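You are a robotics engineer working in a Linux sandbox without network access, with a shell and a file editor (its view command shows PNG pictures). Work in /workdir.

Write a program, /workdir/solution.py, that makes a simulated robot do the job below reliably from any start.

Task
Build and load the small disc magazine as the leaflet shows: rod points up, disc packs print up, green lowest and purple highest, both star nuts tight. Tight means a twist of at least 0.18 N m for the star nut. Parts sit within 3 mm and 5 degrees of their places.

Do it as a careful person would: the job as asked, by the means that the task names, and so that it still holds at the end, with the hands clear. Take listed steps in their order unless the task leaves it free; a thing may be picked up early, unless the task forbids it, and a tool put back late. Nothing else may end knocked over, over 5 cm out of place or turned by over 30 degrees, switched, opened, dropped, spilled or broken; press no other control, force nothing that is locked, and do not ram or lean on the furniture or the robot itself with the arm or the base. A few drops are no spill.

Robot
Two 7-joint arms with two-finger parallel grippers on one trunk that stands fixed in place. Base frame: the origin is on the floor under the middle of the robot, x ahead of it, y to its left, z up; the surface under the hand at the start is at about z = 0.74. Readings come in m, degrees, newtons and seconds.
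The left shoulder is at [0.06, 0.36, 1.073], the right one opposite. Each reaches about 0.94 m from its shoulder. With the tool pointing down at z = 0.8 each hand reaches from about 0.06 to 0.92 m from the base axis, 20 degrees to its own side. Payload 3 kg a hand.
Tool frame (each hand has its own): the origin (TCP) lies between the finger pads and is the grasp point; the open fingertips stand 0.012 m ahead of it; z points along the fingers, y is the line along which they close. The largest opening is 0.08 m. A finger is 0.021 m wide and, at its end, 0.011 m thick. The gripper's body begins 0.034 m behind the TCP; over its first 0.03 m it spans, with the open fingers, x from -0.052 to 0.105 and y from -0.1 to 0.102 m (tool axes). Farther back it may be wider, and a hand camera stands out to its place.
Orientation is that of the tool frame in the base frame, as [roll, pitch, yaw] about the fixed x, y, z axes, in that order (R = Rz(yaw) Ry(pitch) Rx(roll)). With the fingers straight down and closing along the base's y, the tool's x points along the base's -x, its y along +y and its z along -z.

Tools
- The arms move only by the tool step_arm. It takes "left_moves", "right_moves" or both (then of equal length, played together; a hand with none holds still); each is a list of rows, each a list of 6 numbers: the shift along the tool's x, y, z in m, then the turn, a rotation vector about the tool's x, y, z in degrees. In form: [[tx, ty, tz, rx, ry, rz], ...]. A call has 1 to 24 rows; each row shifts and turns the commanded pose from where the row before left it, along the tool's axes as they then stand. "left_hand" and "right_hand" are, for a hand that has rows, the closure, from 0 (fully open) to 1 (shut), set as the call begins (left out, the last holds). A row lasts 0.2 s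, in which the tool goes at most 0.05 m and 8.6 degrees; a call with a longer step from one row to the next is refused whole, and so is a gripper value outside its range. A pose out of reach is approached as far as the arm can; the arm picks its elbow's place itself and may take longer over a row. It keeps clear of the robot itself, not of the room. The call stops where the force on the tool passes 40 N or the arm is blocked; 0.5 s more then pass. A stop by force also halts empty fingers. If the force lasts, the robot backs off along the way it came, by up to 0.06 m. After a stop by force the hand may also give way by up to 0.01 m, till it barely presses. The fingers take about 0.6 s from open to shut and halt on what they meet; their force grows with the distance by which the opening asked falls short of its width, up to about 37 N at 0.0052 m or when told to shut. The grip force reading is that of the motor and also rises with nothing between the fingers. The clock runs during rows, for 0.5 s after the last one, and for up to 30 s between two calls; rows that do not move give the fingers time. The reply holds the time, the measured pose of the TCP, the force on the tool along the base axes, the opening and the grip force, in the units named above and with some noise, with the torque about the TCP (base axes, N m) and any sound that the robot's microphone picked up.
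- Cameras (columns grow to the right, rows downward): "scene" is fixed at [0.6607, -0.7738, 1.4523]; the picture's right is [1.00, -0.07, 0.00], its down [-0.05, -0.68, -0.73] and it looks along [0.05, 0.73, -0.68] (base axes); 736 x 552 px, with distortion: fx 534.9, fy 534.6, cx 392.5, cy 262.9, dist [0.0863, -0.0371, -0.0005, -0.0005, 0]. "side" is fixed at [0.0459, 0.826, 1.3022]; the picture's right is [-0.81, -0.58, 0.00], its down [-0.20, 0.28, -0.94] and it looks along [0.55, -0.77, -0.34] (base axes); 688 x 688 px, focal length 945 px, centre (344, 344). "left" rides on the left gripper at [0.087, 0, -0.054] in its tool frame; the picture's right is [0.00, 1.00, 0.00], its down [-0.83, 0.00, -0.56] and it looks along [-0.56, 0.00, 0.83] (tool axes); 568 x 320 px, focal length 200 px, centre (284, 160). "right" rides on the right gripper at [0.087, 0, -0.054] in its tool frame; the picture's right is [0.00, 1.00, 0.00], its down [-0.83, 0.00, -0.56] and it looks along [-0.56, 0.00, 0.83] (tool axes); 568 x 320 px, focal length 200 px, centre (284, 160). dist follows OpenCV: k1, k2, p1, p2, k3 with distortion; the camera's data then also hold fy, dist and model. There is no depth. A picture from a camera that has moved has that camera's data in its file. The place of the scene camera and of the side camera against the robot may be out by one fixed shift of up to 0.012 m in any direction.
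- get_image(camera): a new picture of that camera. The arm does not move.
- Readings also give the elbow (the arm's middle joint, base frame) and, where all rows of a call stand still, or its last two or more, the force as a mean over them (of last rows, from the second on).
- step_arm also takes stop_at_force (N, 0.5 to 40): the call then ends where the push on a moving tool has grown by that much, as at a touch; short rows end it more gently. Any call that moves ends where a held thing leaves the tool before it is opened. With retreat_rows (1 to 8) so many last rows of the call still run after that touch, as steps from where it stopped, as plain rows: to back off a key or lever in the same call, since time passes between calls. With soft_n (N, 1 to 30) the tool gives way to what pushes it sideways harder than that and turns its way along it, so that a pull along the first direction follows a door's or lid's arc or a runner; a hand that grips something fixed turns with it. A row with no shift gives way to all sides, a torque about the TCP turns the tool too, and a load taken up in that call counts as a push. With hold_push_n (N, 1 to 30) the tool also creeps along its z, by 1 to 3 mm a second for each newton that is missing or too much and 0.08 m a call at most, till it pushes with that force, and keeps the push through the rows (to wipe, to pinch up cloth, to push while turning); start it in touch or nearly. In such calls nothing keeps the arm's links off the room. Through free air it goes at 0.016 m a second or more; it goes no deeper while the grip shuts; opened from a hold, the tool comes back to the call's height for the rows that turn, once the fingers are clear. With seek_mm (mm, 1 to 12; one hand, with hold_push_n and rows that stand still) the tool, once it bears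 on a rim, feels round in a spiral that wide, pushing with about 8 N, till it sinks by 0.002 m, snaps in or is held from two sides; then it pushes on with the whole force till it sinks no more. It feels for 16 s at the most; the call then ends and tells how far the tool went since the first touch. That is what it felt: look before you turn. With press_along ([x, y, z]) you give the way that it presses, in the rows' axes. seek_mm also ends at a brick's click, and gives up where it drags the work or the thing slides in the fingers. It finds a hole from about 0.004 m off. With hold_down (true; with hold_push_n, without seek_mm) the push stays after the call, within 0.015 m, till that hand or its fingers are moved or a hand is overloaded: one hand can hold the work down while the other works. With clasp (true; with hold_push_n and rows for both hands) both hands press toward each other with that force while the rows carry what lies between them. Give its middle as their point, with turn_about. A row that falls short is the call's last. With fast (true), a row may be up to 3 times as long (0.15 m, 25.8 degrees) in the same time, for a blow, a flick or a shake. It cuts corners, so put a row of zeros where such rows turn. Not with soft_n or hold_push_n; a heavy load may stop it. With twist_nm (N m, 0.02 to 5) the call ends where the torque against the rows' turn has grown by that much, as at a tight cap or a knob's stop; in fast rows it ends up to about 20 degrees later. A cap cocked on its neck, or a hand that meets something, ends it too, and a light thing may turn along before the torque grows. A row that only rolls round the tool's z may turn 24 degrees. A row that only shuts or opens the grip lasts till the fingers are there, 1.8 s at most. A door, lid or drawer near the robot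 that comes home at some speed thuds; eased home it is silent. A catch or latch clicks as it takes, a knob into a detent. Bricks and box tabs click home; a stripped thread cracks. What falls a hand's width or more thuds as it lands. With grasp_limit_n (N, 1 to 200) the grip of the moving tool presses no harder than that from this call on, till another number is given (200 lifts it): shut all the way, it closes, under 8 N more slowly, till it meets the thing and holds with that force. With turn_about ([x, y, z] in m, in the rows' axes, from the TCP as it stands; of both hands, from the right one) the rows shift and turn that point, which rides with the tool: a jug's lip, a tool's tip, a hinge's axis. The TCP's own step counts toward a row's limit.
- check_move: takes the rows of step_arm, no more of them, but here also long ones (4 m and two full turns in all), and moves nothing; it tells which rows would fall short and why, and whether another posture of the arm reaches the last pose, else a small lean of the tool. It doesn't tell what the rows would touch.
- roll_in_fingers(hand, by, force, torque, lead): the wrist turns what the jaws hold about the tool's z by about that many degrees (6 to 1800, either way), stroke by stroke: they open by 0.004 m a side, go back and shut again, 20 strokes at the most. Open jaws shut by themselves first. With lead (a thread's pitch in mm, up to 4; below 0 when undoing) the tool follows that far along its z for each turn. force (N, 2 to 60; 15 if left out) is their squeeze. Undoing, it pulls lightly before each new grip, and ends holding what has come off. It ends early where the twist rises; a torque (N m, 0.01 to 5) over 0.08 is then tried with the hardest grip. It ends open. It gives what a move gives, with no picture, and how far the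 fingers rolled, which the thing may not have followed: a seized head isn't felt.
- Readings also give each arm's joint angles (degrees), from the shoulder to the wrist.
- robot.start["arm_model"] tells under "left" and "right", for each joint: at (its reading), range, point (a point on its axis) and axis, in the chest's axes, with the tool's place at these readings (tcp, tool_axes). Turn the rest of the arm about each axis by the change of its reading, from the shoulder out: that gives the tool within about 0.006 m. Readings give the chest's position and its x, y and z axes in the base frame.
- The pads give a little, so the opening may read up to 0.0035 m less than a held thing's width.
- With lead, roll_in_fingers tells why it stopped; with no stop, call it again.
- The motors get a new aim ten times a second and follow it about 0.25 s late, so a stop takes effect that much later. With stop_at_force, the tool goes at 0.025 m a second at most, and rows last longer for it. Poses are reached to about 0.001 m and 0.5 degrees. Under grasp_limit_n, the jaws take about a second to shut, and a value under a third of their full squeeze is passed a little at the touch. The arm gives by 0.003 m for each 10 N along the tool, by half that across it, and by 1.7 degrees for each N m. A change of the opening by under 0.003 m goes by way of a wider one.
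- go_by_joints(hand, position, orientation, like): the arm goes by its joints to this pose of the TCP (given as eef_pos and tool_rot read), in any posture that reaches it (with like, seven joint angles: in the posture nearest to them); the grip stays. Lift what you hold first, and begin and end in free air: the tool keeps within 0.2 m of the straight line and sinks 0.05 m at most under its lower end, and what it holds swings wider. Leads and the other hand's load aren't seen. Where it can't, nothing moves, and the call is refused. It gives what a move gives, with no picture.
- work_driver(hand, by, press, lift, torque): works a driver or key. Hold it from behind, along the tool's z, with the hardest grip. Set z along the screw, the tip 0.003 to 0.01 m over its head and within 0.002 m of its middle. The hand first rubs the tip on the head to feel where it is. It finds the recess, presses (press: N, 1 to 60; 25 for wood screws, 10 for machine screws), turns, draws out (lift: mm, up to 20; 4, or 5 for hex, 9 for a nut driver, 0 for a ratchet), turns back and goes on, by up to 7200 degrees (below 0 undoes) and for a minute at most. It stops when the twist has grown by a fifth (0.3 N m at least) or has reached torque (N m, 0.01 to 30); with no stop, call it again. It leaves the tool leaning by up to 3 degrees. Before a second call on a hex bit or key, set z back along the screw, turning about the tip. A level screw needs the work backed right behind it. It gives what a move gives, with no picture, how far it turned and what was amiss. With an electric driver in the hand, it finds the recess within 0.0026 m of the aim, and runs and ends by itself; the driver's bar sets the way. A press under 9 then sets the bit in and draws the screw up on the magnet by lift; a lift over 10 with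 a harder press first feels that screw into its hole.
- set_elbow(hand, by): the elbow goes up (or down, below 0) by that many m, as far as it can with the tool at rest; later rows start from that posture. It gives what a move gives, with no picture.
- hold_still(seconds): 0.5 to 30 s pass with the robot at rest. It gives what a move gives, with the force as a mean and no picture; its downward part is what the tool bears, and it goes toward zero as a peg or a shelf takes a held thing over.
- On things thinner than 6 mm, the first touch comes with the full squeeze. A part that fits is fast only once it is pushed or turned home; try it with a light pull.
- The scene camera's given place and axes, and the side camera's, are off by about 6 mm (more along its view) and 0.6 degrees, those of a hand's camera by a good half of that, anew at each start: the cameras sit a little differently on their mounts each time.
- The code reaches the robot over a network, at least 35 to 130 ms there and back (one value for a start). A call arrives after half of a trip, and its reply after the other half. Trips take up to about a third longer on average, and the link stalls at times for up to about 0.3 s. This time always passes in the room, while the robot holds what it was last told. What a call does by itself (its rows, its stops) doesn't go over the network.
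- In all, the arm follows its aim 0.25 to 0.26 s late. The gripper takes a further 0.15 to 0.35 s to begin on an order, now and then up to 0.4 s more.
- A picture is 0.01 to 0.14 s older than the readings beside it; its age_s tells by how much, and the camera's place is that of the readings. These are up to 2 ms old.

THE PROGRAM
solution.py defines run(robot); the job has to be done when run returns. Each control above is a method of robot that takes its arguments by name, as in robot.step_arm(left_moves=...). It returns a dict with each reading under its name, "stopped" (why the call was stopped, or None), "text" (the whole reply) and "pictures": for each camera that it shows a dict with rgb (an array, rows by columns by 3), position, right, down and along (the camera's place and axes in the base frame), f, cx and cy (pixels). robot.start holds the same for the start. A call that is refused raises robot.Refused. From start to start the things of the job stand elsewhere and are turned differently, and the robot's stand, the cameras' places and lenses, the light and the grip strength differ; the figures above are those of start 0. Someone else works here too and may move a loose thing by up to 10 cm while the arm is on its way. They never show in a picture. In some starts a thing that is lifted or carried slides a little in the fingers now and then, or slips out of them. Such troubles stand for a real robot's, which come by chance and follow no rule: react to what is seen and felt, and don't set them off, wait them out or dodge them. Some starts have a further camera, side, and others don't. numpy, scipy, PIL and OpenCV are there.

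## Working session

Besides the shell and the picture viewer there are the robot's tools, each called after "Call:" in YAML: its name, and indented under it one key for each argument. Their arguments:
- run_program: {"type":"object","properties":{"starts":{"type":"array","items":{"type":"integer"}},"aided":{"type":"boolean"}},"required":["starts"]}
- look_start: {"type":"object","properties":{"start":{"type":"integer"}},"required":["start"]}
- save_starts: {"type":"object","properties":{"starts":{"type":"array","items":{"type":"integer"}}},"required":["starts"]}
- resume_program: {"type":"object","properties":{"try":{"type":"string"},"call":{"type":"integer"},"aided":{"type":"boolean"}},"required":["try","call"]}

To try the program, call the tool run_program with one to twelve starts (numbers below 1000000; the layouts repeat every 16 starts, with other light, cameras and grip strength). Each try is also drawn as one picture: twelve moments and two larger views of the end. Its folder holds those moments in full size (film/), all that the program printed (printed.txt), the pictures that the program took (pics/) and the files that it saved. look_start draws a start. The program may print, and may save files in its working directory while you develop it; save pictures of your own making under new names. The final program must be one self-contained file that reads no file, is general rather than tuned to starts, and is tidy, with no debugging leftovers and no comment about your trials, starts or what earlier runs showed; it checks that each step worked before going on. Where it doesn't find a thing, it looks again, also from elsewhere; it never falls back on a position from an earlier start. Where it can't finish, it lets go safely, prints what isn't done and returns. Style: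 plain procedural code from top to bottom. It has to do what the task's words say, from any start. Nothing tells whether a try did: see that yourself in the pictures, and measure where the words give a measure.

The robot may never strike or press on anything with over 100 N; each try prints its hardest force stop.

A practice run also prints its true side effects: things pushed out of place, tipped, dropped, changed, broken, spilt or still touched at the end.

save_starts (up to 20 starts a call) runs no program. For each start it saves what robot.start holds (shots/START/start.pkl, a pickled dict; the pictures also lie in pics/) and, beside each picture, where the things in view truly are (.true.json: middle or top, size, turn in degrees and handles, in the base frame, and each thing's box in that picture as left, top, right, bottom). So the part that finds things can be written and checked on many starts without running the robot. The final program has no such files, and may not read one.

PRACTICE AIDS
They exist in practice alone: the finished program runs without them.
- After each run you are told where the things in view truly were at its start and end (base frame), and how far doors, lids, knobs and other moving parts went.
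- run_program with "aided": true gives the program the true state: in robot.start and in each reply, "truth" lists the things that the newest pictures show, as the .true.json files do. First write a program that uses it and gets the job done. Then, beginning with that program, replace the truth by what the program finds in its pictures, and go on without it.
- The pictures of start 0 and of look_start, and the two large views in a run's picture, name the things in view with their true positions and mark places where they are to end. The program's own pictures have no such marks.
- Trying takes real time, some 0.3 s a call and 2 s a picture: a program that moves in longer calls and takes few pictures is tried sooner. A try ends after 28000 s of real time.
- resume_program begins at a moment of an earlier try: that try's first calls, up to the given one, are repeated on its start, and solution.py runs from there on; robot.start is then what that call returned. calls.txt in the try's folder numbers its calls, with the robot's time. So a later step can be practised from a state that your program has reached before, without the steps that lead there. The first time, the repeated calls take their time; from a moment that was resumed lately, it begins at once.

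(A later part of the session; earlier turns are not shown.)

```bash
cd /workdir; for s in 128 129 130 131; do echo "== $s"; grep -v "^DBG \(measure\|grip\|slide\|lower\|base\|supports\)" runs/026_start$s/dbg.txt | grep -v "cylinder\|plate" | cut -c1-210 | head -70; done
```

```text
== 128
[23] DBG base left [ 0.7302 -0.0297  0.74  ] 0.04 0.86 [-0.1  0.1 -0.8 -2.8  0.4  1.4 -1. ]
[36] DBG base right [ 0.7298 -0.0296  0.74  ] 0.02 0.86 [-1.1  1.   3.4 10.  -2.8 -1.4  1.9]
[93] DBG plan rod 4 left 3.25 [  0.795   0.248   0.838   0.     -0.    -53.174] [  0.748  -0.004   0.841   0.     -0.    -74.956] False t 165.7
[96] DBG measure rod 4 [ 0.4 -0.1] 0.98
[99] DBG measure rod 4 [0.1 0.2] 0.96
[104] DBG grip rod 4 left 0.009 [-0.5 -0.  89.9] [0.4, 0.0, -0.5]
[107] DBG slide rod 4 2 2.24 2.02
[108] DBG DROP at [0.794 0.247 0.789] [0.   0.01] 2
[111] DBG INJECT rod 4  [0.748, -0.0051, 0.909] 0.0001
[111] The rod 4 slipped out of the fingers.
[126] DBG supports rod 4 [ 0.86  0.13  0.16  0.13  0.12  0.11  0.14 -0.28  0.14 -0.97 -0.11 -0.3   0.17  0.13  0.16]
[126] DBG search rod 4 [ 0.748 -0.005  0.872] 0.86 [ 0.7478 -0.0041  0.801 ] [0. 0. 1.]
[126] DBG FOUND rod 4 [ 0.7478 -0.0041  0.801 ] tilt 0.0 truth [{'centre': [0.748, -0.005, 0.801], 'yaw': -80.0, 'tilt': 0, 'foot_top_z': [0.748, 0.854]}]
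[126] DBG plan rod 3 left 2.8 [   0.823    0.211    0.84     9.748   -2.232 -102.898] [   0.748   -0.055    0.843    3.427   -9.394 -159.956] False t 217.7
[129] DBG measure rod 3 [0.2 0.1] 0.91
[132] DBG measure rod 3 [0.1 0. ] 0.93
[136] DBG grip rod 3 left 0.0087 [-15.5   0.   90.1] [-0.2, 0.3, 0.6]
[139] DBG slide rod 3 2 2.18 2.05
[140] DBG DROP at [0.823 0.21  0.789] [0. 0.] 4
[143] DBG INJECT rod 3  [0.6841, 0.0373, 0.879] 0.0
[143] The rod 3 slipped out of the fingers.
[158] DBG supports rod 3 [0.1  0.12 0.17 0.14 0.74 0.76 0.2  0.22]
[158] DBG search rod 3 [0.687 0.033 0.841] 0.76 [0.6321 0.071  0.745 ] [-0.977 -0.212  0.   ]
[170] DBG supports rod 3 [0.14 0.1  0.2  0.14 0.76 0.78 0.07 0.19]
[170] DBG search rod 3 [0.632 0.071 0.745] 0.78 [0.632  0.0712 0.745 ] [-0.977 -0.212  0.   ]
[170] DBG FOUND rod 3 [0.632  0.0712 0.745 ] tilt 90.0 truth [{'centre': [0.632, 0.071, 0.745], 'yaw': -78.0, 'tilt': 90, 'foot_top_z': [0.74, 0.75]}]
[170] DBG plan rod 3 left 1.49 [   0.635    0.072    0.753    0.604    0.131 -167.741] [ 0.748 -0.055  0.841  0.    -0.    70.044] True t 346.5
[172] DBG measure rod 3 [-0.3 -0.3] 0.59
[175] DBG measure rod 3 [ 0.3 -0.2] 1.0
[183] DBG grip rod 3 left 0.0091 [49.5  0.   7.9] [0.1, 0.1, 0.9]
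[186] DBG slide rod 3 -1 2.57 2.57
[188] DBG slide rod 3 0 3.1 3.1
[195] DBG grip rod 3 right 0.0091 [-0.   0.  90.6] [-1.6, 0.2, -0.6]
[199] DBG slide rod 3 0 3.63 3.63
[202] DBG slide rod 3 0 3.52 3.52
[208] DBG lower rod 3 0 [0.2 0.  0.2] lowest -12.0 [0.1, -0.8, 0.5]
[212] DBG seated rod 3 0.81
[212] DBG plan rod 2 left 2.95 [  0.851   0.174   0.84   -3.07   -9.517 -17.877] [   0.712   -0.004    0.843   -6.434    7.655 -139.956] False t 442.3
[215] DBG measure rod 2 [-0.3 -0.2] 0.9
[218] DBG measure rod 2 [-0.2 -0.2] 0.9
[223] DBG grip rod 2 left 0.0089 [16.2  0.  89.4] [0.3, 0.0, 0.0]
[226] DBG slide rod 2 0 2.2 2.2
[227] DBG DROP at [0.85  0.174 0.788] [-0. -0.] 4
[230] DBG INJECT rod 2  [0.7624, 0.1519, 0.8799] 0.0001
[230] The rod 2 slipped out of the fingers.
[244] DBG supports rod 2 [0.17 0.12 0.19 0.63 0.66 0.13 0.17]
[244] DBG search rod 2 [0.767 0.159 0.843] 0.66 [0.7591 0.164  0.745 ] [-0.996 -0.087  0.   ]
[244] DBG FOUND rod 2 [0.7591 0.164  0.745 ] tilt 90.0 truth [{'centre': [0.759, 0.163, 0.745], 'yaw': -85.0, 'tilt': 90, 'foot_top_z': [0.74, 0.75]}]
[244] DBG plan rod 2 left 1.42 [   0.762    0.164    0.753    0.301    0.026 -174.991] [ 0.712 -0.004  0.841  0.    -0.    45.044] True t 489.8
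[246] DBG measure rod 2 [0.  2.2] 0.67
[249] DBG measure rod 2 [0.1 0. ] 0.98
[253] DBG grip rod 2 left 0.0089 [50.2  0.   8. ] [-0.2, -0.5, -0.4]
[256] DBG slide rod 2 0 3.16 3.16
[259] DBG slide rod 2 -1 3.14 3.14
[268] DBG grip rod 2 right 0.0092 [ 0.2  0.  89.4] [-0.1, -0.4, -0.1]
[272] DBG slide rod 2 -1 3.7 3.7
[273] The rod 2 slipped out of the fingers.
[285] DBG supports rod 2 [ 0.13  0.12  0.12 -0.05  0.11 -0.43  0.12 -0.04  0.18  0.05  0.23  0.06  0.11]
[285] DBG search rod 2 [ 0.599 -0.03   0.889] 0.23 [ 0.6878 -0.0536  0.7722] [-0.186 -0.983  0.   ]
[295] DBG hints [(0.85, [0.83, -0.62]), (0.85, [0.99, -0.23]), (0.84, [0.77, -0.62]), (0.83, [0.99, -0.26]), (0.82, [0.76, -0.62]), (0.81, [0.99, -0.25]), (0.8, [0.94, 0.56]), (0.78, [0.99, 0.56])]
[307] DBG supports rod 2 [ 0.1   0.1   0.1   0.01 -0.12  0.24  0.28 -0.09 -0.14  0.31  0.28 -0.18  0.05]
[307] DBG search rod 2 [ 0.832 -0.618  0.778] 0.31 [ 0.951  -0.6216  0.7829] [-0.995 -0.042 -0.087]
[319] DBG supports rod 2 [ 0.1   0.11  0.14  0.16 -0.33  0.08 -0.31 -0.33 -0.54  0.44  0.16  0.11  0.05]
[319] DBG search rod 2 [ 0.986 -0.234  0.763] 0.44 [ 0.9831 -0.2221  0.7837] [-0.099  0.995  0.009]
[332] DBG supports rod 2 [ 0.1   0.1   0.1   0.13  0.13  0.14  0.13 -0.12 -0.31 -0.03 -0.13  0.14  0.04]
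[332] DBG search rod 2 [ 0.761 -0.62   0.775] 0.14 [ 0.8551 -0.6232  0.7666] [0.999 0.013 0.037]
[344] DBG supports rod 2 [ 0.13  0.12  0.14 -0.2   0.12 -0.67  0.16 -0.18  0.1  -0.3   0.13  0.01  0.06]
[344] DBG search rod 2 [ 0.73 -0.03  0.74] 0.16 [ 0.6939 -0.0591  0.7722] [-0.159 -0.987  0.   ]
[357] DBG supports rod 2 [0.1  0.12 0.28 0.26 0.16 0.05 0.07 0.28 0.16 0.06 0.07 0.03 0.08]
[357] DBG search rod 2 [0.836 0.192 0.74 ] 0.28 [0.9475 0.1087 0.8055] [-0.415  0.095  0.905]
== 129
[23] DBG base left [0.7304 0.1697 0.74  ] 0.03 0.87 [ 2.1  0.6 -1.1 -2.   0.4 -5.6 -1.5]
[36] DBG base right [0.73   0.1701 0.74  ] -0.04 0.85 [-0.4 -4.6  6.   0.1 -5.1  2.6 -1.7]
[117] DBG plan rod 2 left 3.25 [  0.788   0.393   0.838   0.     -0.    -42.85 ] [  0.748   0.195   0.841   0.     -0.    -59.968] False t 217.9
[119] DBG measure rod 2 [-0.1 -0.2] 0.88
[122] DBG measure rod 2 [-0.2 -0.1] 0.87
[129] DBG grip rod 2 left 0.0091 [-0.8 -0.  90.1] [0.6, 0.7, 0.2]
[132] DBG slide rod 2 1 2.86 2.86
[133] DBG DROP at [0.79  0.393 0.79 ] [-0. -0.] 4
[136] DBG INJECT rod 2  [0.6868, 0.3164, 0.8801] 0.0002
[136] The rod 2 slipped out of the fingers.
[150] DBG supports rod 2 [ 0.16  0.12  0.21  0.12  0.26 -0.11  0.16  0.24  0.3   0.08  0.13 -1.11  0.12  0.12  0.13]
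[150] DBG search rod 2 [0.687 0.316 0.843] 0.3 [0.6767 0.203  0.752 ] [ 0.258  0.966 -0.   ]
[159] DBG hints [(0.89, [0.98, -0.03]), (0.87, [0.88, -0.42]), (0.85, [0.98, -0.01]), (0.85, [0.88, -0.42]), (0.83, [0.99, -0.02]), (0.75, [0.98, 0.02]), (0.74, [0.98, 0.01]), (0.73, [0.94, 0.29])]
[171] DBG supports rod 2 [ 0.23  0.17  0.17  0.13  0.11  0.08 -0.34 -0.02 -0.36  0.47  0.21  0.04 -0.08]
[171] DBG search rod 2 [ 0.976 -0.029  0.772] 0.47 [ 0.9853 -0.004   0.7757] [ 0.14  -0.99  -0.009]
[183] DBG supports rod 2 [ 0.1   0.1   0.1   0.1   0.1  -0.13 -0.09 -0.01 -0.06 -0.3  -0.48 -0.15 -0.21  0.11  0.18]
[183] DBG search rod 2 [ 0.885 -0.424  0.761] 0.18 [ 0.9571 -0.425   0.793 ] [0. 0. 1.]
[195] DBG supports rod 2 [ 0.11  0.13  0.11  0.12  0.17  0.36  0.18  0.12  0.01  0.18  0.09  0.37  0.17 -0.45  0.17]
[195] DBG search rod 2 [0.943 0.289 0.768] 0.37 [0.9451 0.3087 0.7913] [-0.234 -0.502  0.833]
[207] DBG supports rod 2 [ 0.21  0.1   0.15  0.17  0.15 -0.07  0.15  0.01  0.14  0.1   0.16 -0.03  0.14  0.07  0.08]
[207] DBG search rod 2 [0.73 0.17 0.74] 0.21 [0.7484 0.1952 0.801 ] [0. 0. 1.]
[219] DBG supports rod 2 [ 0.18  0.15  0.21  0.12  0.25 -0.23  0.07 -0.32  0.07 -0.13  0.07 -0.16  0.07 -0.12  0.06]
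[219] DBG search rod 2 [0.787 0.416 0.74 ] 0.25 [0.7879 0.393  0.801 ] [0. 0. 1.]
[219] LOST The rod 2 is not found.
[219] DBG plan rod 3 left 3.25 [  0.786   0.439   0.838   0.     -0.    -37.773] [  0.748   0.195   0.841   0.     -0.    -59.968] False t 551.2
[221] DBG measure rod 3 [0.4 0.3] 0.93
[224] DBG measure rod 3 [-0.2 -0.2] 0.92
[229] DBG grip rod 3 left 0.0092 [ 0.3 -0.  89.8] [-0.2, -0.6, 0.9]
[232] DBG slide rod 3 -1 2.69 2.69
[233] DBG DROP at [0.787 0.441 0.79 ] [ 0.01 -0.01] 4
[236] DBG INJECT rod 3  [0.6824, 0.34, 0.8777] 0.0
[236] The rod 3 slipped out of the fingers.
[250] DBG supports rod 3 [0.16 0.14 0.14 0.14 0.15 0.73 0.64 0.2  0.24]
[250] DBG search rod 3 [0.682 0.34  0.841] 0.73 [0.6707 0.3241 0.7419] [-0.512 -0.859  0.   ]
[250] DBG FOUND rod 3 [0.6707 0.3241 0.7419] tilt 90.0 truth [{'centre': [0.671, 0.324, 0.745], 'yaw': -31.0, 'tilt': 90, 'foot_top_z': [0.738, 0.752]}]
[250] DBG drag rod 3 left [  0.671   0.324   0.759   0.     -0.    -45.   ] [0.008 0.029 0.   ] 0 True
[252] DBG measure rod 3 [-2.2  1.2] 0.63
[271] DBG supports rod 3 [0.24 0.12 0.13 0.14 0.16 0.71 0.65 0.14 0.25]
[271] DBG search rod 3 [0.679 0.353 0.742] 0.71 [0.6773 0.3499 0.7418] [-0.511 -0.86  -0.02 ]
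[271] DBG FOUND rod 3 [0.6773 0.3499 0.7418] tilt 91.1 truth [{'centre': [0.677, 0.35, 0.745], 'yaw': -31.0, 'tilt': 90, 'foot_top_z': [0.738, 0.752]}]
[271] LOST There is no way to take the rod.
[271] DBG plan rod 1 left 3.25 [  0.79    0.347   0.838   0.     -0.    -47.757] [  0.748   0.195   0.841   0.     -0.    -59.968] False t 690.9
[273] DBG measure rod 1 [-0.1  0. ] 0.96
[276] DBG measure rod 1 [0.1 0.3] 0.95
[278] DBG grip rod 1 left 0.0089 [-0.9  0.  90.3] [-0.8, 0.1, -0.1]
[281] DBG slide rod 1 1 3.16 3.16
[282] DBG DROP at [0.79  0.347 0.79 ] [0. 0.] 4
[285] DBG INJECT rod 1  [0.7531, 0.2219, 0.8932] 0.0002
[285] The rod 1 slipped out of the fingers.
[299] DBG supports rod 1 [ 0.15  0.17  0.14  0.19  0.14  0.28  0.04  0.3   0.4  -0.07  0.13]
[299] DBG search rod 1 [0.753 0.221 0.856] 0.4 [0.756  0.2718 0.7722] [-0.313 -0.95   0.   ]
[308] DBG hints [(0.9, [0.97, 0.0]), (0.9, [0.98, -0.0]), (0.88, [0.99, -0.01]), (0.87, [0.98, -0.01]), (0.83, [0.98, -0.03]), (0.75, [0.98, -0.01]), (0.73, [0.78, -0.42]), (0.73, [0.95, 0.26])]
[321] DBG supports rod 1 [0.12 0.14 0.12 0.16 0.12 0.56 0.12 0.58 0.11 0.18 0.1 ]
[321] DBG search rod 1 [0.973 0.    0.774] 0.58 [0.9817 0.0144 0.7787] [ 0.135 -0.991  0.   ]
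[334] DBG supports rod 1 [0.1  0.1  0.1  0.1  0.1  0.09 0.19 0.09 0.14 0.26 0.2  0.23 0.22 0.16 0.21]
[334] DBG search rod 1 [ 0.777 -0.422  0.763] 0.26 [ 0.6887 -0.4338  0.7423] [-0.995  0.034  0.09 ]
[346] DBG supports rod 1 [ 0.13  0.17  0.11  0.11  0.18  0.2  -0.01  0.3   0.15  0.1  -0.02  0.21  0.01  0.03  0.14]
[346] DBG search rod 1 [0.949 0.262 0.765] 0.3 [0.9449 0.3181 0.7922] [-0.221 -0.354  0.909]
[358] DBG supports rod 1 [ 0.21  0.11  0.13  0.14  0.13  0.02  0.15 -0.27  0.14  0.73  0.45  0.66  0.47  0.03  0.08]
[358] DBG search rod 1 [0.73 0.17 0.74] 0.73 [0.7562 0.2742 0.7593] [ 0.276  0.908 -0.315]
[370] DBG supports rod 1 [ 0.16  0.15  0.2   0.21  0.21  0.29 -0.21  0.22  0.28]
[370] DBG search rod 1 [0.756 0.274 0.759] 0.29 [0.7599 0.2858 0.7553] [ 0.27   0.911 -0.312]
[382] DBG supports rod 1 [ 0.19  0.16  0.2   0.12  0.22 -0.43 -0.48  0.14  0.42 -0.13  0.07  0.23  0.33  0.02  0.1 ]
[382] DBG search rod 1 [0.787 0.416 0.74 ] 0.42 [0.7578 0.2694 0.7724] [0.149 0.989 0.   ]
[382] LOST The rod 1 is not found.
[382] DBG plan rod 4 left 3.25 [  0.784   0.485   0.838   0.     -0.    -32.738] [  0.748   0.195   0.841   0.     -0.    -59.968] False t 1111.6
[384] DBG measure rod 4 [ 0.1 -0.2] 0.97
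[387] DBG measure rod 4 [ 0. -0.] 0.95
[391] DBG grip rod 4 left 0.0094 [ 0.1 -0.  89.9] [-0.6, -0.9, 1.1]
[394] DBG slide rod 4 0 2.53 2.53
== 130
[23] DBG base left [0.7299 0.0701 0.74  ] -0.05 0.86 [ 0.3  0.2 -0.2 -3.5  3.5 -2.3 -0.7]
[36] DBG base right [0.7298 0.0693 0.74  ] -0.06 0.86 [ 2.5 -2.   0.6 -0.1 -1.5  3.  -2.3]
[112] DBG plan rod 1 left 3.25 [  0.811   0.245   0.838   0.     -0.    -54.363] [  0.748   0.096   0.841   0.     -0.    -65.047] False t 192.9
[114] DBG measure rod 1 [-0.5  0.1] 0.94
[117] DBG measure rod 1 [0.1 0. ] 0.83
[121] DBG grip rod 1 left 0.0088 [-0.  -0.  89.9] [-0.6, 0.4, 0.4]
[124] DBG slide rod 1 1 2.75 2.75
[125] DBG DROP at [0.811 0.246 0.79 ] [0. 0.] 4
[128] DBG INJECT rod 1  [0.7491, 0.0938, 0.9096] 0.0
[128] The rod 1 slipped out of the fingers.
[142] DBG supports rod 1 [0.11 0.13 0.11 0.18 0.17 0.73 0.75 0.19 0.23]
[142] DBG search rod 1 [0.749 0.094 0.873] 0.75 [0.8371 0.1178 0.745 ] [-0.942  0.336  0.   ]
[154] DBG supports rod 1 [0.2  0.15 0.13 0.18 0.16 0.74 0.75 0.75 0.75 0.26 0.35]
[154] DBG search rod 1 [0.837 0.118 0.745] 0.75 [0.8367 0.1183 0.745 ] [-0.941  0.338  0.   ]
[154] DBG FOUND rod 1 [0.8367 0.1183 0.745 ] tilt 90.0 truth [{'centre': [0.837, 0.117, 0.745], 'yaw': -110.0, 'tilt': 90, 'foot_top_z': [0.738, 0.752]}]
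[154] DBG drag rod 1 left [   0.847    0.141    0.76     0.     -14.    -195.   ] [0.02  0.035 0.   ] 0.08 False
[156] DBG measure rod 1 [-0.3  1.1] 0.81
[176] DBG supports rod 1 [0.2  0.16 0.15 0.17 0.26 0.75 0.79 0.74 0.79 0.27 0.33]
[176] DBG search rod 1 [0.857 0.153 0.745] 0.79 [0.8467 0.1478 0.745 ] [-0.969  0.245 -0.   ]
[176] DBG FOUND rod 1 [0.8467 0.1478 0.745 ] tilt 90.0 truth [{'centre': [0.847, 0.147, 0.745], 'yaw': -104.0, 'tilt': 90, 'foot_top_z': [0.738, 0.752]}]
[176] DBG plan nut 2 left 3.24 [  0.716   0.248   0.76    0.     -0.    -20.   ] [  0.615  -0.135   0.76    0.     -0.    -90.   ] False t 350.7
[178] DBG measure nut 2 [-0.3  0.1] 0.96
[181] DBG measure nut 2 [-0.2 -0.3] 0.85
[189] DBG grip nut 2 left 0.0282 [ 0.4  0.  19.1] [-0.1, -0.4, -0.6]
[192] DBG slide nut 2 0 2.96 2.96
[195] DBG slide nut 2 0 2.77 2.77
[199] DBG plan rod 4 left 3.25 [  0.797   0.382   0.838   0.     -0.    -44.34 ] [  0.675   0.435   0.83    0.     -0.    -30.   ] False t 429.7
[201] DBG measure rod 4 [ 0.1 -0.1] 0.88
[204] DBG measure rod 4 [-0.2 -0. ] 0.9
[209] DBG grip rod 4 left 0.0087 [-0.3  0.  90.2] [-0.1, 0.1, 0.2]
[211] DBG DROP at [0.798 0.382 0.768] [0. 0.] 0
[214] DBG INJECT rod 4  [0.7981, 0.3828, 0.8796] 0.0001
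[214] The rod 4 slipped out of the fingers.
[228] DBG supports rod 4 [ 0.13  0.15  0.2   0.1   1.03  0.93  0.73  0.37  0.21  0.3   0.2   0.38  0.18 -0.07  0.15]
[228] DBG search rod 4 [0.798 0.382 0.842] 1.03 [0.7971 0.3821 0.801 ] [0. 0. 1.]
[228] DBG FOUND rod 4 [0.7971 0.3821 0.801 ] tilt 0.0 truth [{'centre': [0.797, 0.382, 0.801], 'yaw': -76.0, 'tilt': 0, 'foot_top_z': [0.748, 0.854]}]
[228] DBG plan rod 3 left 3.25 [  0.802   0.336   0.838   0.     -0.    -44.392] [  0.66   0.45   0.83   0.    -0.   -30.  ] False t 501.7
[230] DBG measure rod 3 [-0.1 -0. ] 0.89
[233] DBG measure rod 3 [ 0.1 -0.1] 0.9
[239] DBG grip rod 3 left 0.0087 [-0.3  0.  90.2] [-0.2, -0.1, 0.0]
[242] DBG slide rod 3 0 3.01 3.01
[244] DBG slide rod 3 0 2.54 2.54
[245] DBG DROP at [0.661 0.452 0.777] [-0.  0.] 0
[248] DBG INJECT rod 3  [0.6599, 0.4516, 0.8645] 0.0
[248] The rod 3 slipped out of the fingers.
[262] DBG supports rod 3 [ 0.1   0.1   0.14  0.13  0.23 -0.47 -0.15  0.97  1.02]
[262] DBG search rod 3 [0.66  0.452 0.827] 1.02 [0.6603 0.4518 0.793 ] [0. 0. 1.]
[262] DBG FOUND rod 3 [0.6603 0.4518 0.793 ] tilt 0.0 truth [{'centre': [0.66, 0.451, 0.793], 'yaw': -70.0, 'tilt': 0, 'foot_top_z': [0.74, 0.846]}]
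[262] DBG plan rod 2 left 3.25 [  0.806   0.29    0.838   0.     -0.    -49.382] [  0.765   0.57    0.83    0.     -0.    -30.   ] False t 581.1
[264] DBG measure rod 2 [ 0.1 -0.1] 0.93
[267] DBG measure rod 2 [0.3 0.1] 0.9
[276] DBG grip rod 2 left 0.0088 [-0.2  0.  91. ] [0.2, 0.0, 0.4]
[277] DBG DROP at [0.806 0.29  0.748] [0. 0.] 0
[280] DBG INJECT rod 2  [0.8059, 0.291, 0.8623] 0.0056
[280] The rod 2 slipped out of the fingers.
[281] The left arm was stopped: stopped in row 3 (left hand): the held thing left the tool; the commanded pose is now the measured one
[295] DBG supports rod 2 [0.18 0.18 0.17 0.15 1.03 0.82 0.74 0.72 0.75 0.93 0.75 0.36 0.23 0.07 0.2 ]
[295] DBG search rod 2 [0.806 0.291 0.824] 1.03 [0.8064 0.2905 0.801 ] [0. 0. 1.]
[295] DBG FOUND rod 2 [0.8064 0.2905 0.801 ] tilt 0.0 truth [{'centre': [0.807, 0.29, 0.801], 'yaw': -73.0, 'tilt': 0, 'foot_top_z': [0.748, 0.854]}]
[295] DBG plan ring right 3.25 [ 0.657 -0.346  0.754  0.    -0.    70.551] [ 0.72  -0.195  0.755  0.    -0.    60.   ] False t 659.6
[297] DBG measure ring [-0.   0.1] 1.0
[300] DBG measure ring [ 5.9 -4.7] 0.11
[300] The ring is not seen where it should be.
[314] DBG supports ring [0.14 1.   1.05 1.   1.05 0.71 0.76 1.   1.05]
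[314] DBG search ring [ 0.657 -0.346  0.745] 1.05 [ 0.6894 -0.4347  0.7446] [-0.  0.  1.]
[326] DBG supports ring [0.1  1.   1.05 1.   1.05 0.89 1.05 1.   1.05]
[326] DBG search ring [ 0.689 -0.435  0.745] 1.05 [ 0.6895 -0.4347  0.7446] [-0.  0.  1.]
[326] DBG FOUND ring [ 0.6895 -0.4347  0.7446] tilt 0.0 truth [{'centre': [0.69, -0.434, 0.745], 'yaw': -110.0, 'tilt': 0, 'foot_top_z': [0.74, 0.75]}]
[326] DBG plan green right 3.25 [ 0.667 -0.045  0.758  0.    -0.    70.   ] [ 0.78  -0.315  0.758  0.    -0.    50.   ] False t 761.3
[329] DBG measure green [-0.1  0. ] 1.0
== 131
[23] DBG base left [ 0.7297 -0.03    0.74  ] -0.02 0.86 [-0.8  0.6  2.6  1.5 -4.   6.6 -1.9]
[36] DBG base right [ 0.7307 -0.0301  0.74  ] 0.01 0.85 [ 0.2 -0.2  4.6 -0.7  1.5 -4.5  0.6]
[105] DBG plan rod 3 left 3.25 [  0.8     0.236   0.838   0.     -0.    -54.341] [  0.748  -0.005   0.841   0.     -0.    -75.02 ] False t 181.0
[107] DBG measure rod 3 [-0.   0.5] 0.96
[110] DBG measure rod 3 [-0.1 -0.3] 0.98
[114] DBG grip rod 3 left 0.009 [ 0.1 -0.  89.5] [0.0, 0.0, 0.9]
[117] DBG slide rod 3 1 3.06 3.06
[118] DBG DROP at [0.799 0.237 0.789] [ 0.01 -0.01] 4
[121] DBG INJECT rod 3  [0.6807, 0.1034, 0.8788] 0.0
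[121] The rod 3 slipped out of the fingers.
[135] DBG supports rod 3 [0.22 0.12 0.12 0.17 0.14 0.71 0.75 0.14 0.14]
[135] DBG search rod 3 [0.681 0.103 0.842] 0.75 [0.6607 0.1331 0.745 ] [-0.795 -0.607 -0.   ]
[135] DBG FOUND rod 3 [0.6607 0.1331 0.745 ] tilt 90.0 truth [{'centre': [0.661, 0.133, 0.745], 'yaw': -53.0, 'tilt': 90, 'foot_top_z': [0.739, 0.751]}]
[135] DBG plan rod 3 left 1.42 [   0.665    0.136    0.755   -5.203    8.61  -142.556] [ 0.748 -0.005  0.841  0.    -0.    89.98 ] True t 222.7
[137] DBG measure rod 3 [ 0.4 -0.8] 0.61
[140] DBG measure rod 3 [ 0.1 -0.4] 0.98
[144] DBG grip rod 3 left 0.0088 [49.2  0.   0.9] [0.0, 0.7, 0.4]
[147] DBG slide rod 3 0 2.22 2.22
[149] DBG slide rod 3 1 3.24 3.24
[156] DBG grip rod 3 right 0.0089 [-0.2 -0.  89.3] [-0.2, -0.2, 0.1]
[160] DBG slide rod 3 1 3.06 3.06
[163] DBG slide rod 3 1 3.09 3.09
[176] DBG lower rod 3 0 [-0.1  0.1  1. ] lowest -9.0 [-0.3, -0.1, -0.4]
[180] DBG seated rod 3 0.95
[180] DBG plan rod 4 left 2.81 [  0.779   0.278   0.84   11.377   9.776 -49.329] [   0.748   -0.056    0.843    6.335  -13.597 -155.02 ] False t 315.2
[183] DBG measure rod 4 [-0.  -0.1] 0.97
[186] DBG measure rod 4 [-0.2  0.1] 1.0
[192] DBG grip rod 4 left 0.009 [-23.5  -0.   88.7] [0.5, 0.2, 0.4]
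[195] DBG slide rod 4 0 3.27 3.27
[196] DBG DROP at [0.779 0.277 0.789] [ 0. -0.] 4
[199] DBG INJECT rod 4  [0.682, -0.0072, 0.8849] 0.0001
[199] The rod 4 slipped out of the fingers.
[214] DBG supports rod 4 [0.16 0.11 0.12 0.16 0.78 0.83 0.15 0.18]
[214] DBG search rod 4 [ 0.681 -0.01   0.846] 0.83 [ 0.6627 -0.0257  0.745 ] [-0.117 -0.993  0.   ]
[214] DBG FOUND rod 4 [ 0.6627 -0.0257  0.745 ] tilt 90.0 truth [{'centre': [0.662, -0.026, 0.745], 'yaw': 173.0, 'tilt': 90, 'foot_top_z': [0.738, 0.752]}]
[214] DBG drag rod 4 right [  0.668  -0.026   0.765   0.    -21.      0.   ] [0.   0.13 0.  ] 0 True
[216] DBG measure rod 4 [-0.4  0.1] 0.84
[237] DBG supports rod 4 [0.15 0.19 0.13 0.15 0.73 0.79 0.18 0.23]
[237] DBG search rod 4 [0.663 0.104 0.745] 0.79 [0.6739 0.0788 0.745 ] [-0.06  -0.998  0.   ]
[237] DBG FOUND rod 4 [0.6739 0.0788 0.745 ] tilt 90.0 truth [{'centre': [0.674, 0.079, 0.745], 'yaw': -3.0, 'tilt': 90, 'foot_top_z': [0.738, 0.752]}]
[237] DBG plan rod 4 left 1.34 [  0.676   0.111   0.756 -19.85    3.156 -93.083] [ 0.748 -0.056  0.841  0.    -0.    69.98 ] True t 445.2
[239] DBG measure rod 4 [ 0.3 -0.1] 0.91
[242] DBG measure rod 4 [0.3 0.2] 0.88
[247] DBG grip rod 4 left 0.009 [22.8 -0.   4.3] [-0.4, 0.0, -0.3]
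[250] DBG slide rod 4 0 3.18 3.18
[252] DBG slide rod 4 0 2.92 2.92
[257] DBG grip rod 4 right 0.0092 [ 0.3 -0.  89.9] [0.0, 0.6, 0.2]
[261] DBG slide rod 4 0 3.16 3.16
[263] DBG slide rod 4 0 3.01 3.01
[267] DBG lower rod 4 0 [-0.4  0.6  0.3] lowest -12.0 [-0.3, -1.0, -0.4]
[271] DBG seated rod 4 0.73
[271] DBG plan rod 2 left 3.23 [  0.819   0.195   0.838   0.     -0.    -59.327] [   0.712   -0.005    0.841    0.      -0.    -130.02 ] False t 530.7
[274] DBG measure rod 2 [-0.2  0.4] 0.98
[277] DBG measure rod 2 [ 0.2 -0.2] 0.95
[284] DBG grip rod 2 left 0.0089 [-0.1 -0.  90.4] [-0.4, -0.2, 0.9]
[287] DBG slide rod 2 0 2.81 2.81
[288] DBG DROP at [0.819 0.195 0.788] [-0. -0.] 4
[291] DBG INJECT rod 2  [0.6575, 0.0449, 0.8802] 0.0
[291] The rod 2 slipped out of the fingers.
[305] DBG supports rod 2 [0.15 0.19 0.18 0.74 0.75 0.2  0.25]
[305] DBG search rod 2 [0.658 0.045 0.843] 0.75 [0.6293 0.0444 0.745 ] [-0.524 -0.852  0.   ]
[305] DBG FOUND rod 2 [0.6293 0.0444 0.745 ] tilt 90.0 truth [{'centre': [0.63, 0.044, 0.745], 'yaw': -32.0, 'tilt': 90, 'foot_top_z': [0.739, 0.751]}]
[305] DBG drag rod 2 left [  0.629   0.044   0.762   0.     -0.    -60.   ] [0.034 0.126 0.   ] 0 True
[307] DBG measure rod 2 [-0.2 -0.1] 0.52
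[313] The left arm was stopped: stopped in row 5 (left hand): the force on the tool passed its limit at 40 N (the readings are from after the stop); the commanded pose is now the measured one
[327] DBG supports rod 2 [0.15 0.23 0.2  0.62 0.62 0.27 0.27]
[327] DBG search rod 2 [0.663 0.17  0.745] 0.62 [0.5949 0.1021 0.7439] [-0.661 -0.751 -0.01 ]
[339] DBG supports rod 2 [0.13 0.18 0.13 0.47 0.63 0.17 0.21]
[339] DBG search rod 2 [0.595 0.102 0.744] 0.63 [0.595  0.1026 0.745 ] [-0.664 -0.748 -0.   ]
[339] DBG FOUND rod 2 [0.595  0.1026 0.745 ] tilt 90.0 truth [{'centre': [0.595, 0.103, 0.745], 'yaw': -41.0, 'tilt': 90, 'foot_top_z': [0.74, 0.75]}]
```

```bash
cd /workdir; for s in 128 129 130 131 132 133 134 135 136 137 138 139; do echo "== $s"; grep "INJECT\|LOST\|seated rod\|FOUND rod\|DBG drag\|stopped\|did not\|fell short\|met some\|not seen\|little off" runs/026_start$s/dbg.txt | sed -e "s/DBG //; s/'centre': //; s/, 'foot_top_z.*//; s/FOUND \(rod .\).*truth/F \1/; s/(the readings.*//" | cut -c1-110 | tr '\n' ';' | tr -s ' '; echo; done
```

```text
== 128
[111] INJECT rod 4 [0.748, -0.0051, 0.909] 0.0001;[126] F rod 4 [{[0.748, -0.005, 0.801], 'yaw': -80.0, 'tilt': 0;[143] INJECT rod 3 [0.6841, 0.0373, 0.879] 0.0;[170] F rod 3 [{[0.632, 0.071, 0.745], 'yaw': -78.0, 'tilt': 90;[212] seated rod 3 0.81;[230] INJECT rod 2 [0.7624, 0.1519, 0.8799] 0.0001;[244] F rod 2 [{[0.759, 0.163, 0.745], 'yaw': -85.0, 'tilt': 90;[357] LOST The rod 2 is not found.;[372] INJECT rod 1 [0.6739, 0.0201, 0.8827] 0.0;[399] F rod 1 [{[0.668, -0.037, 0.745], 'yaw': -180.0, 'tilt': 90;[399] drag rod 1 right [ 0.672 -0.036 0.765 0. -28. 0. ] [-0.034 0.126 0. ] 0 True;[407] The right arm was stopped: stopped in row 8 (right hand): the force on the tool passed its limit at 40 N;[435] F rod 1 [{[0.672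, -0.03, 0.745], 'yaw': 180.0, 'tilt': 90;[435] drag rod 1 right [ 0.675 -0.075 0.766 0. -28. 0. ] [-0.034 0.126 0. ] 0.08 True;[441] The right arm was stopped: stopped in row 20 (right hand): the force on the tool passed its limit at 40 ;[469] F rod 1 [{[0.675, -0.002, 0.745], 'yaw': 180.0, 'tilt': 90;[469] drag rod 1 left [ 0.679 0.043 0.763 0. -7. 0. ] [-0.034 0.126 0. ] 0.08 True;[472] The rod 1 is not seen where it should be.;[485] F rod 1 [{[0.675, -0.002, 0.745], 'yaw': 180.0, 'tilt': 90;[485] drag rod 1 right [ 0.681 -0.002 0.762 0. -14. 0. ] [-0.034 0.126 0. ] 0 True;[521] F rod 1 [{[0.673, 0.032, 0.745], 'yaw': -3.0, 'tilt': 90;[521] drag rod 1 left [ 0.677 0.031 0.766 0. -28. 0. ] [0. 0.13 0. ] 0 True;[543] F rod 1 [{[0.687, 0.125, 0.745], 'yaw': -4.0, 'tilt': 90;[590] seated rod 1 0.8;
== 129
[136] INJECT rod 2 [0.6868, 0.3164, 0.8801] 0.0002;[219] LOST The rod 2 is not found.;[236] INJECT rod 3 [0.6824, 0.34, 0.8777] 0.0;[250] F rod 3 [{[0.671, 0.324, 0.745], 'yaw': -31.0, 'tilt': 90;[250] drag rod 3 left [ 0.671 0.324 0.759 0. -0. -45. ] [0.008 0.029 0. ] 0 True;[271] F rod 3 [{[0.677, 0.35, 0.745], 'yaw': -31.0, 'tilt': 90;[271] LOST There is no way to take the rod.;[285] INJECT rod 1 [0.7531, 0.2219, 0.8932] 0.0002;[382] LOST The rod 1 is not found.;[400] INJECT rod 4 [0.7494, 0.1951, 0.9088] 0.0001;[495] LOST The rod 4 is not found.;
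== 130
[128] INJECT rod 1 [0.7491, 0.0938, 0.9096] 0.0;[154] F rod 1 [{[0.837, 0.117, 0.745], 'yaw': -110.0, 'tilt': 90;[154] drag rod 1 left [ 0.847 0.141 0.76 0. -14. -195. ] [0.02 0.035 0. ] 0.08 False;[176] F rod 1 [{[0.847, 0.147, 0.745], 'yaw': -104.0, 'tilt': 90;[214] INJECT rod 4 [0.7981, 0.3828, 0.8796] 0.0001;[228] F rod 4 [{[0.797, 0.382, 0.801], 'yaw': -76.0, 'tilt': 0;[248] INJECT rod 3 [0.6599, 0.4516, 0.8645] 0.0;[262] F rod 3 [{[0.66, 0.451, 0.793], 'yaw': -70.0, 'tilt': 0;[280] INJECT rod 2 [0.8059, 0.291, 0.8623] 0.0056;[281] The left arm was stopped: stopped in row 3 (left hand): the held thing left the tool; the commanded pose;[295] F rod 2 [{[0.807, 0.29, 0.801], 'yaw': -73.0, 'tilt': 0;[300] The ring is not seen where it should be.;[477] LOST Too many tries went wrong.;[508] seated rod 2 0.74;[508] LOST There is no way to take the rod.;[508] LOST There is no way to take the rod.;
== 131
[121] INJECT rod 3 [0.6807, 0.1034, 0.8788] 0.0;[135] F rod 3 [{[0.661, 0.133, 0.745], 'yaw': -53.0, 'tilt': 90;[180] seated rod 3 0.95;[199] INJECT rod 4 [0.682, -0.0072, 0.8849] 0.0001;[214] F rod 4 [{[0.662, -0.026, 0.745], 'yaw': 173.0, 'tilt': 90;[214] drag rod 4 right [ 0.668 -0.026 0.765 0. -21. 0. ] [0. 0.13 0. ] 0 True;[237] F rod 4 [{[0.674, 0.079, 0.745], 'yaw': -3.0, 'tilt': 90;[271] seated rod 4 0.73;[291] INJECT rod 2 [0.6575, 0.0449, 0.8802] 0.0;[305] F rod 2 [{[0.63, 0.044, 0.745], 'yaw': -32.0, 'tilt': 90;[305] drag rod 2 left [ 0.629 0.044 0.762 0. -0. -60. ] [0.034 0.126 0. ] 0 True;[313] The left arm was stopped: stopped in row 5 (left hand): the force on the tool passed its limit at 40 N ;[339] F rod 2 [{[0.595, 0.103, 0.745], 'yaw': -41.0, 'tilt': 90;[384] seated rod 2 0.57;[406] INJECT rod 1 [0.712, -0.0563, 0.9129] 0.0002;[492] LOST The rod 1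 is not found.;
== 132
[42] The cylinder is not seen where it should be.;[98] drag plate right [ 0.807 0.006 0.769 21. -14. 150. ] [-0. -0.06 0. ] 0 True;[162] INJECT rod 1 [0.6469, 0.1517, 0.8792] 0.0;[188] F rod 1 [{[0.639, 0.206, 0.745], 'yaw': -83.0, 'tilt': 90;[188] drag rod 1 left [ 0.639 0.206 0.762 0. -0. -105. ] [-0.03 0. 0. ] 0 True;[211] F rod 1 [{[0.618, 0.204, 0.745], 'yaw': -83.0, 'tilt': 90;[213] The rod 1 is not seen where it should be.;[226] F rod 1 [{[0.618, 0.204, 0.745], 'yaw': -83.0, 'tilt': 90;[228] The rod 1 is not seen where it should be.;[241] F rod 1 [{[0.618, 0.204, 0.745], 'yaw': -83.0, 'tilt': 90;[268] F rod 1 [{[0.643, -0.011, 0.745], 'yaw': -5.0, 'tilt': 90;[287] drag rod 1 right [ 0.644 -0.011 0.761 0. -0. 45. ] [-0.023 -0.087 0. ] 0 True;[308] F rod 1 [{[0.623, -0.08, 0.745], 'yaw': -5.0, 'tilt': 90;[358] seated rod 1 0.91;[375] INJECT rod 4 [0.7468, 0.046, 0.9117] 0.0;[400] F rod 4 [{[0.706, -0.03, 0.761], 'yaw': 155.0, 'tilt': 110;[456] seated rod 4 0.86;[473] INJECT rod 2 [0.6569, 0.119, 0.8791] 0.0;[499] F rod 2 [{[0.624, 0.174, 0.793], 'yaw': -128.0, 'tilt': 0;[529] seated rod 2 0.76;[549] INJECT rod 3 [0.6589, 0.0429, 0.8799] 0.0001;[575] F rod 3 [{[0.626, 0.093, 0.793], 'yaw': -80.0, 'tilt': 0;[605] seated rod 3 0.66;
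== 133
[116] INJECT rod 1 [0.8162, 0.2463, 0.8789] 0.0;[130] F rod 1 [{[0.817, 0.247, 0.801], 'yaw': -119.0, 'tilt': 0;[154] seated rod 1 0.84;[169] INJECT rod 2 [0.692, 0.0957, 0.9099] 0.0001;[266] LOST The rod 2 is not found.;[280] INJECT rod 3 [0.6922, 0.1097, 0.8985] 0.0;[388] F rod 3 [{[0.677, 0.127, 0.752], 'yaw': 130.0, 'tilt': 99;[451] seated rod 3 0.64;[467] INJECT rod 4 [0.6834, 0.1117, 0.8818] 0.0001;[494] F rod 4 [{[0.637, 0.1, 0.745], 'yaw': -15.0, 'tilt': 90;[494] drag rod 4 left [ 0.664 0.136 0.765 -7. -14. -30. ] [0.034 0.126 0. ] 0.08 True;[515] F rod 4 [{[0.679, 0.207, 0.745], 'yaw': 165.0, 'tilt': 90;[559] seated rod 4 0.79;
== 134
[47] The left arm was stopped: stopped in row 2 (left hand): the held thing left the tool; the commanded pose ;[71] The left arm was stopped: stopped in row 2 (left hand): the held thing left the tool; the commanded pose ;[155] INJECT rod 4 [0.7616, 0.0459, 0.8809] 0.0;[181] F rod 4 [{[0.692, 0.137, 0.745], 'yaw': 131.0, 'tilt': 90;[217] seated rod 4 0.92;[238] INJECT rod 3 [0.6899, 0.0122, 0.8878] 0.0;[264] F rod 3 [{[0.71, 0.08, 0.76], 'yaw': -143.0, 'tilt': 73;[313] seated rod 3 0.83;[334] INJECT rod 2 [0.6915, 0.0896, 0.8813] 0.0;[348] F rod 2 [{[0.686, 0.074, 0.745], 'yaw': 133.0, 'tilt': 90;[391] seated rod 2 0.64;[410] INJECT rod 1 [0.713, -0.0569, 0.9145] 0.0;[435] F rod 1 [{[0.716, -0.133, 0.761], 'yaw': 6.0, 'tilt': 72;[480] seated rod 1 0.63;
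== 135
[124] INJECT rod 3 [0.7483, -0.1039, 0.912] 0.0001;[171] F rod 3 [{[0.844, -0.051, 0.745], 'yaw': 62.0, 'tilt': 90;[171] drag rod 3 right [ 0.848 -0.097 0.765 0. -21. 180. ] [ 0.021 -0.021 0. ] 0.08 True;[215] F rod 3 [{[0.864, -0.071, 0.745], 'yaw': 62.0, 'tilt': 90;[215] drag rod 3 right [ 0.865 -0.084 0.765 0. -28. 195. ] [-0.01 -0.039 0. ] 0.08 False;[239] F rod 3 [{[0.857, -0.094, 0.745], 'yaw': -106.0, 'tilt': 90;[239] drag rod 3 right [ 0.855 -0.119 0.759 -7. -21. 165. ] [-0. -0.14 0. ] 0.08 False;[274] F rod 3 [{[0.829, -0.177, 0.745], 'yaw': -150.0, 'tilt': 90;[274] drag rod 3 right [ 0.833 -0.177 0.764 0. -7. 150. ] [ 0.016 -0.058 0. ] 0 True;[296] F rod 3 [{[0.847, -0.225, 0.745], 'yaw': -150.0, 'tilt': 90;[348] seated rod 3 0.4;[367] INJECT rod 1 [0.6862, -0.0575, 0.8814] 0.0;[381] F rod 1 [{[0.747, -0.104, 0.872], 'yaw': 1.0, 'tilt': 180;[381] drag rod 1 left [ 0.677 -0.063 0.765 0. -14. -15. ] [0. 0.13 0. ] 0 True;[419] F rod 1 [{[0.822, 0.031, 0.801], 'yaw': -97.0, 'tilt': 0;[469] seated rod 1 0.71;[489] INJECT rod 4 [0.6889, -0.09, 0.8924] 0.0001;[600] LOST The rod 4 is not found.;[618] INJECT rod 2 [0.7122, -0.1045, 0.9133] 0.0003;[631] F rod 2 [{[0.747, -0.104, 0.872], 'yaw': 1.0, 'tilt': 180;
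== 136
[113] INJECT rod 4 [0.7488, -0.0043, 0.9103] 0.0;[197] LOST The rod 4 is not found.;[212] INJECT rod 3 [0.8313, 0.2247, 0.8801] 0.0001;[226] F rod 3 [{[0.832, 0.225, 0.801], 'yaw': -54.0, 'tilt': 0;[254] seated rod 3 0.67;[269] INJECT rod 2 [0.7586, -0.0206, 0.9] 0.0;[296] F rod 2 [{[0.809, -0.037, 0.745], 'yaw': -169.0, 'tilt': 90;[316] drag rod 2 right [ 0.799 -0.081 0.762 0. -0. 165. ] [-0. -0.13 0. ] 0.08 True;[340] F rod 2 [{[0.81, -0.16, 0.745], 'yaw': -169.0, 'tilt': 90;[371] F rod 2 [{[0.758, -0.111, 0.753], 'yaw': 141.0, 'tilt': 90;[371] drag rod 2 right [ 0.725 -0.115 0.769 28. 14. 105. ] [ 0.036 -0.135 0. ] 0 False;[464] F rod 2 [{[0.759, -0.115, 0.753], 'yaw': 156.0, 'tilt': 90;[464] drag rod 2 right [ 0.777 -0.126 0.766 28. -0. 90. ] [ 0.05 -0.087 0. ] 0.08 False;[496] F rod 2 [{[0.759, -0.114, 0.753], 'yaw': 154.0, 'tilt': 90;[496] drag rod 2 right [ 0.763 -0.116 0.775 49. 14. -60. ] [-0.023 -0.087 0. ] 0 True;[531] F rod 2 [{[0.749, -0.139, 0.75], 'yaw': 147.0, 'tilt': 97;[550] The hands did not meet as planned.;[570] F rod 2 [{[0.806, -0.257, 0.745], 'yaw': 140.0, 'tilt': 90;[570] drag rod 2 right [ 0.827 -0.275 0.757 -7. -7. 135. ] [-0.028 0.028 0. ] 0 False;[603] F rod 2 [{[0.786, -0.333, 0.745], 'yaw': 144.0, 'tilt': 90;[647] seated rod 2 0.85;[678] F rod 1 [{[0.657, 0.065, 0.745], 'yaw': 141.0, 'tilt': 90;[721] seated rod 1 0.74;
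== 137
[67] The right arm was stopped: stopped in row 2 (right hand): the held thing left the tool; the commanded pos;[252] INJECT rod 1 [0.671, -0.0878, 0.8793] 0.0;[278] F rod 1 [{[0.621, -0.091, 0.745], 'yaw': -23.0, 'tilt': 90;[278] drag rod 1 left [ 0.621 -0.091 0.762 0. -0. -45. ] [-0.015 -0.026 0. ] 0 True;[300] F rod 1 [{[0.609, -0.112, 0.745], 'yaw': -23.0, 'tilt': 90;[300] LOST There is no way to take the rod.;[318] INJECT rod 2 [0.6632, -0.0695, 0.8809] 0.0;[344] F rod 2 [{[0.64, -0.13, 0.745], 'yaw': -31.0, 'tilt': 90;[344] drag rod 2 right [ 0.64 -0.13 0.762 0. -0. 15. ] [-0.023 -0.087 0. ] 0 True;[366] F rod 2 [{[0.623, -0.196, 0.745], 'yaw': -31.0, 'tilt': 90;[366] drag rod 2 right [ 0.623 -0.195 0.762 0. -0. 60. ] [-0.015 -0.026 0. ] 0 True;[386] F rod 2 [{[0.611, -0.217, 0.745], 'yaw': -31.0, 'tilt': 90;[386] LOST There is no way to take the rod.;[407] INJECT rod 3 [0.6581, -0.0067, 0.8812] 0.0;[421] F rod 3 [{[0.629, -0.017, 0.745], 'yaw': -35.0, 'tilt': 90;[448] F rod 3 [{[0.598, -0.006, 0.745], 'yaw': -25.0, 'tilt': 90;[502] seated rod 3 0.91;[521] INJECT rod 4 [0.6637, -0.0095, 0.883] 0.0001;[547] F rod 4 [{[0.569, -0.056, 0.745], 'yaw': -128.0, 'tilt': 90;[590] seated rod 4 0.74;
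== 138
[187] INJECT rod 2 [0.7487, 0.046, 0.9089] 0.0;[285] LOST The rod 2 is not found.;[307] INJECT rod 3 [0.7488, 0.0455, 0.9103] 0.0;[331] F rod 3 [{[0.84, 0.079, 0.745], 'yaw': -98.0, 'tilt': 90;[331] LOST There is no way to take the rod.;[352] INJECT rod 1 [0.7473, 0.0728, 0.8851] 0.0001;[388] F rod 1 [{[0.645, 0.143, 0.745], 'yaw': 157.0, 'tilt': 90;[436] seated rod 1 0.88;[457] INJECT rod 4 [0.6938, 0.0246, 0.9102] 0.0;[481] F rod 4 [{[0.626, 0.054, 0.745], 'yaw': -80.0, 'tilt': 90;[481] drag rod 4 right [ 0.602 0.085 0.757 14. -0. 90. ] [-0.01 -0.039 0. ] 0.08 False;[504] F rod 4 [{[0.625, 0.029, 0.745], 'yaw': 90.0, 'tilt': 90;[555] seated rod 4 0.89;
== 139
[117] INJECT rod 3 [0.7471, 0.0478, 0.9081] 0.0;[143] F rod 3 [{[0.861, 0.064, 0.745], 'yaw': 176.0, 'tilt': 90;[163] INJECT rod 2 [0.6743, 0.33, 0.8666] 0.0001;[177] F rod 2 [{[0.674, 0.33, 0.793], 'yaw': -110.0, 'tilt': 0;[189] INJECT rod 4 [0.8274, 0.273, 0.8791] 0.0;[203] F rod 4 [{[0.827, 0.272, 0.801], 'yaw': -122.0, 'tilt': 0;[241] INJECT rod 1 [0.7978, 0.432, 0.8708] 0.0;[255] F rod 1 [{[0.798, 0.432, 0.793], 'yaw': -90.0, 'tilt': 0;[255] LOST There is no way to take the rod.;[255] LOST There is no way to take the rod.;[255] LOST There is no way to take the rod.;[255] LOST There is no way to take the rod.;
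```

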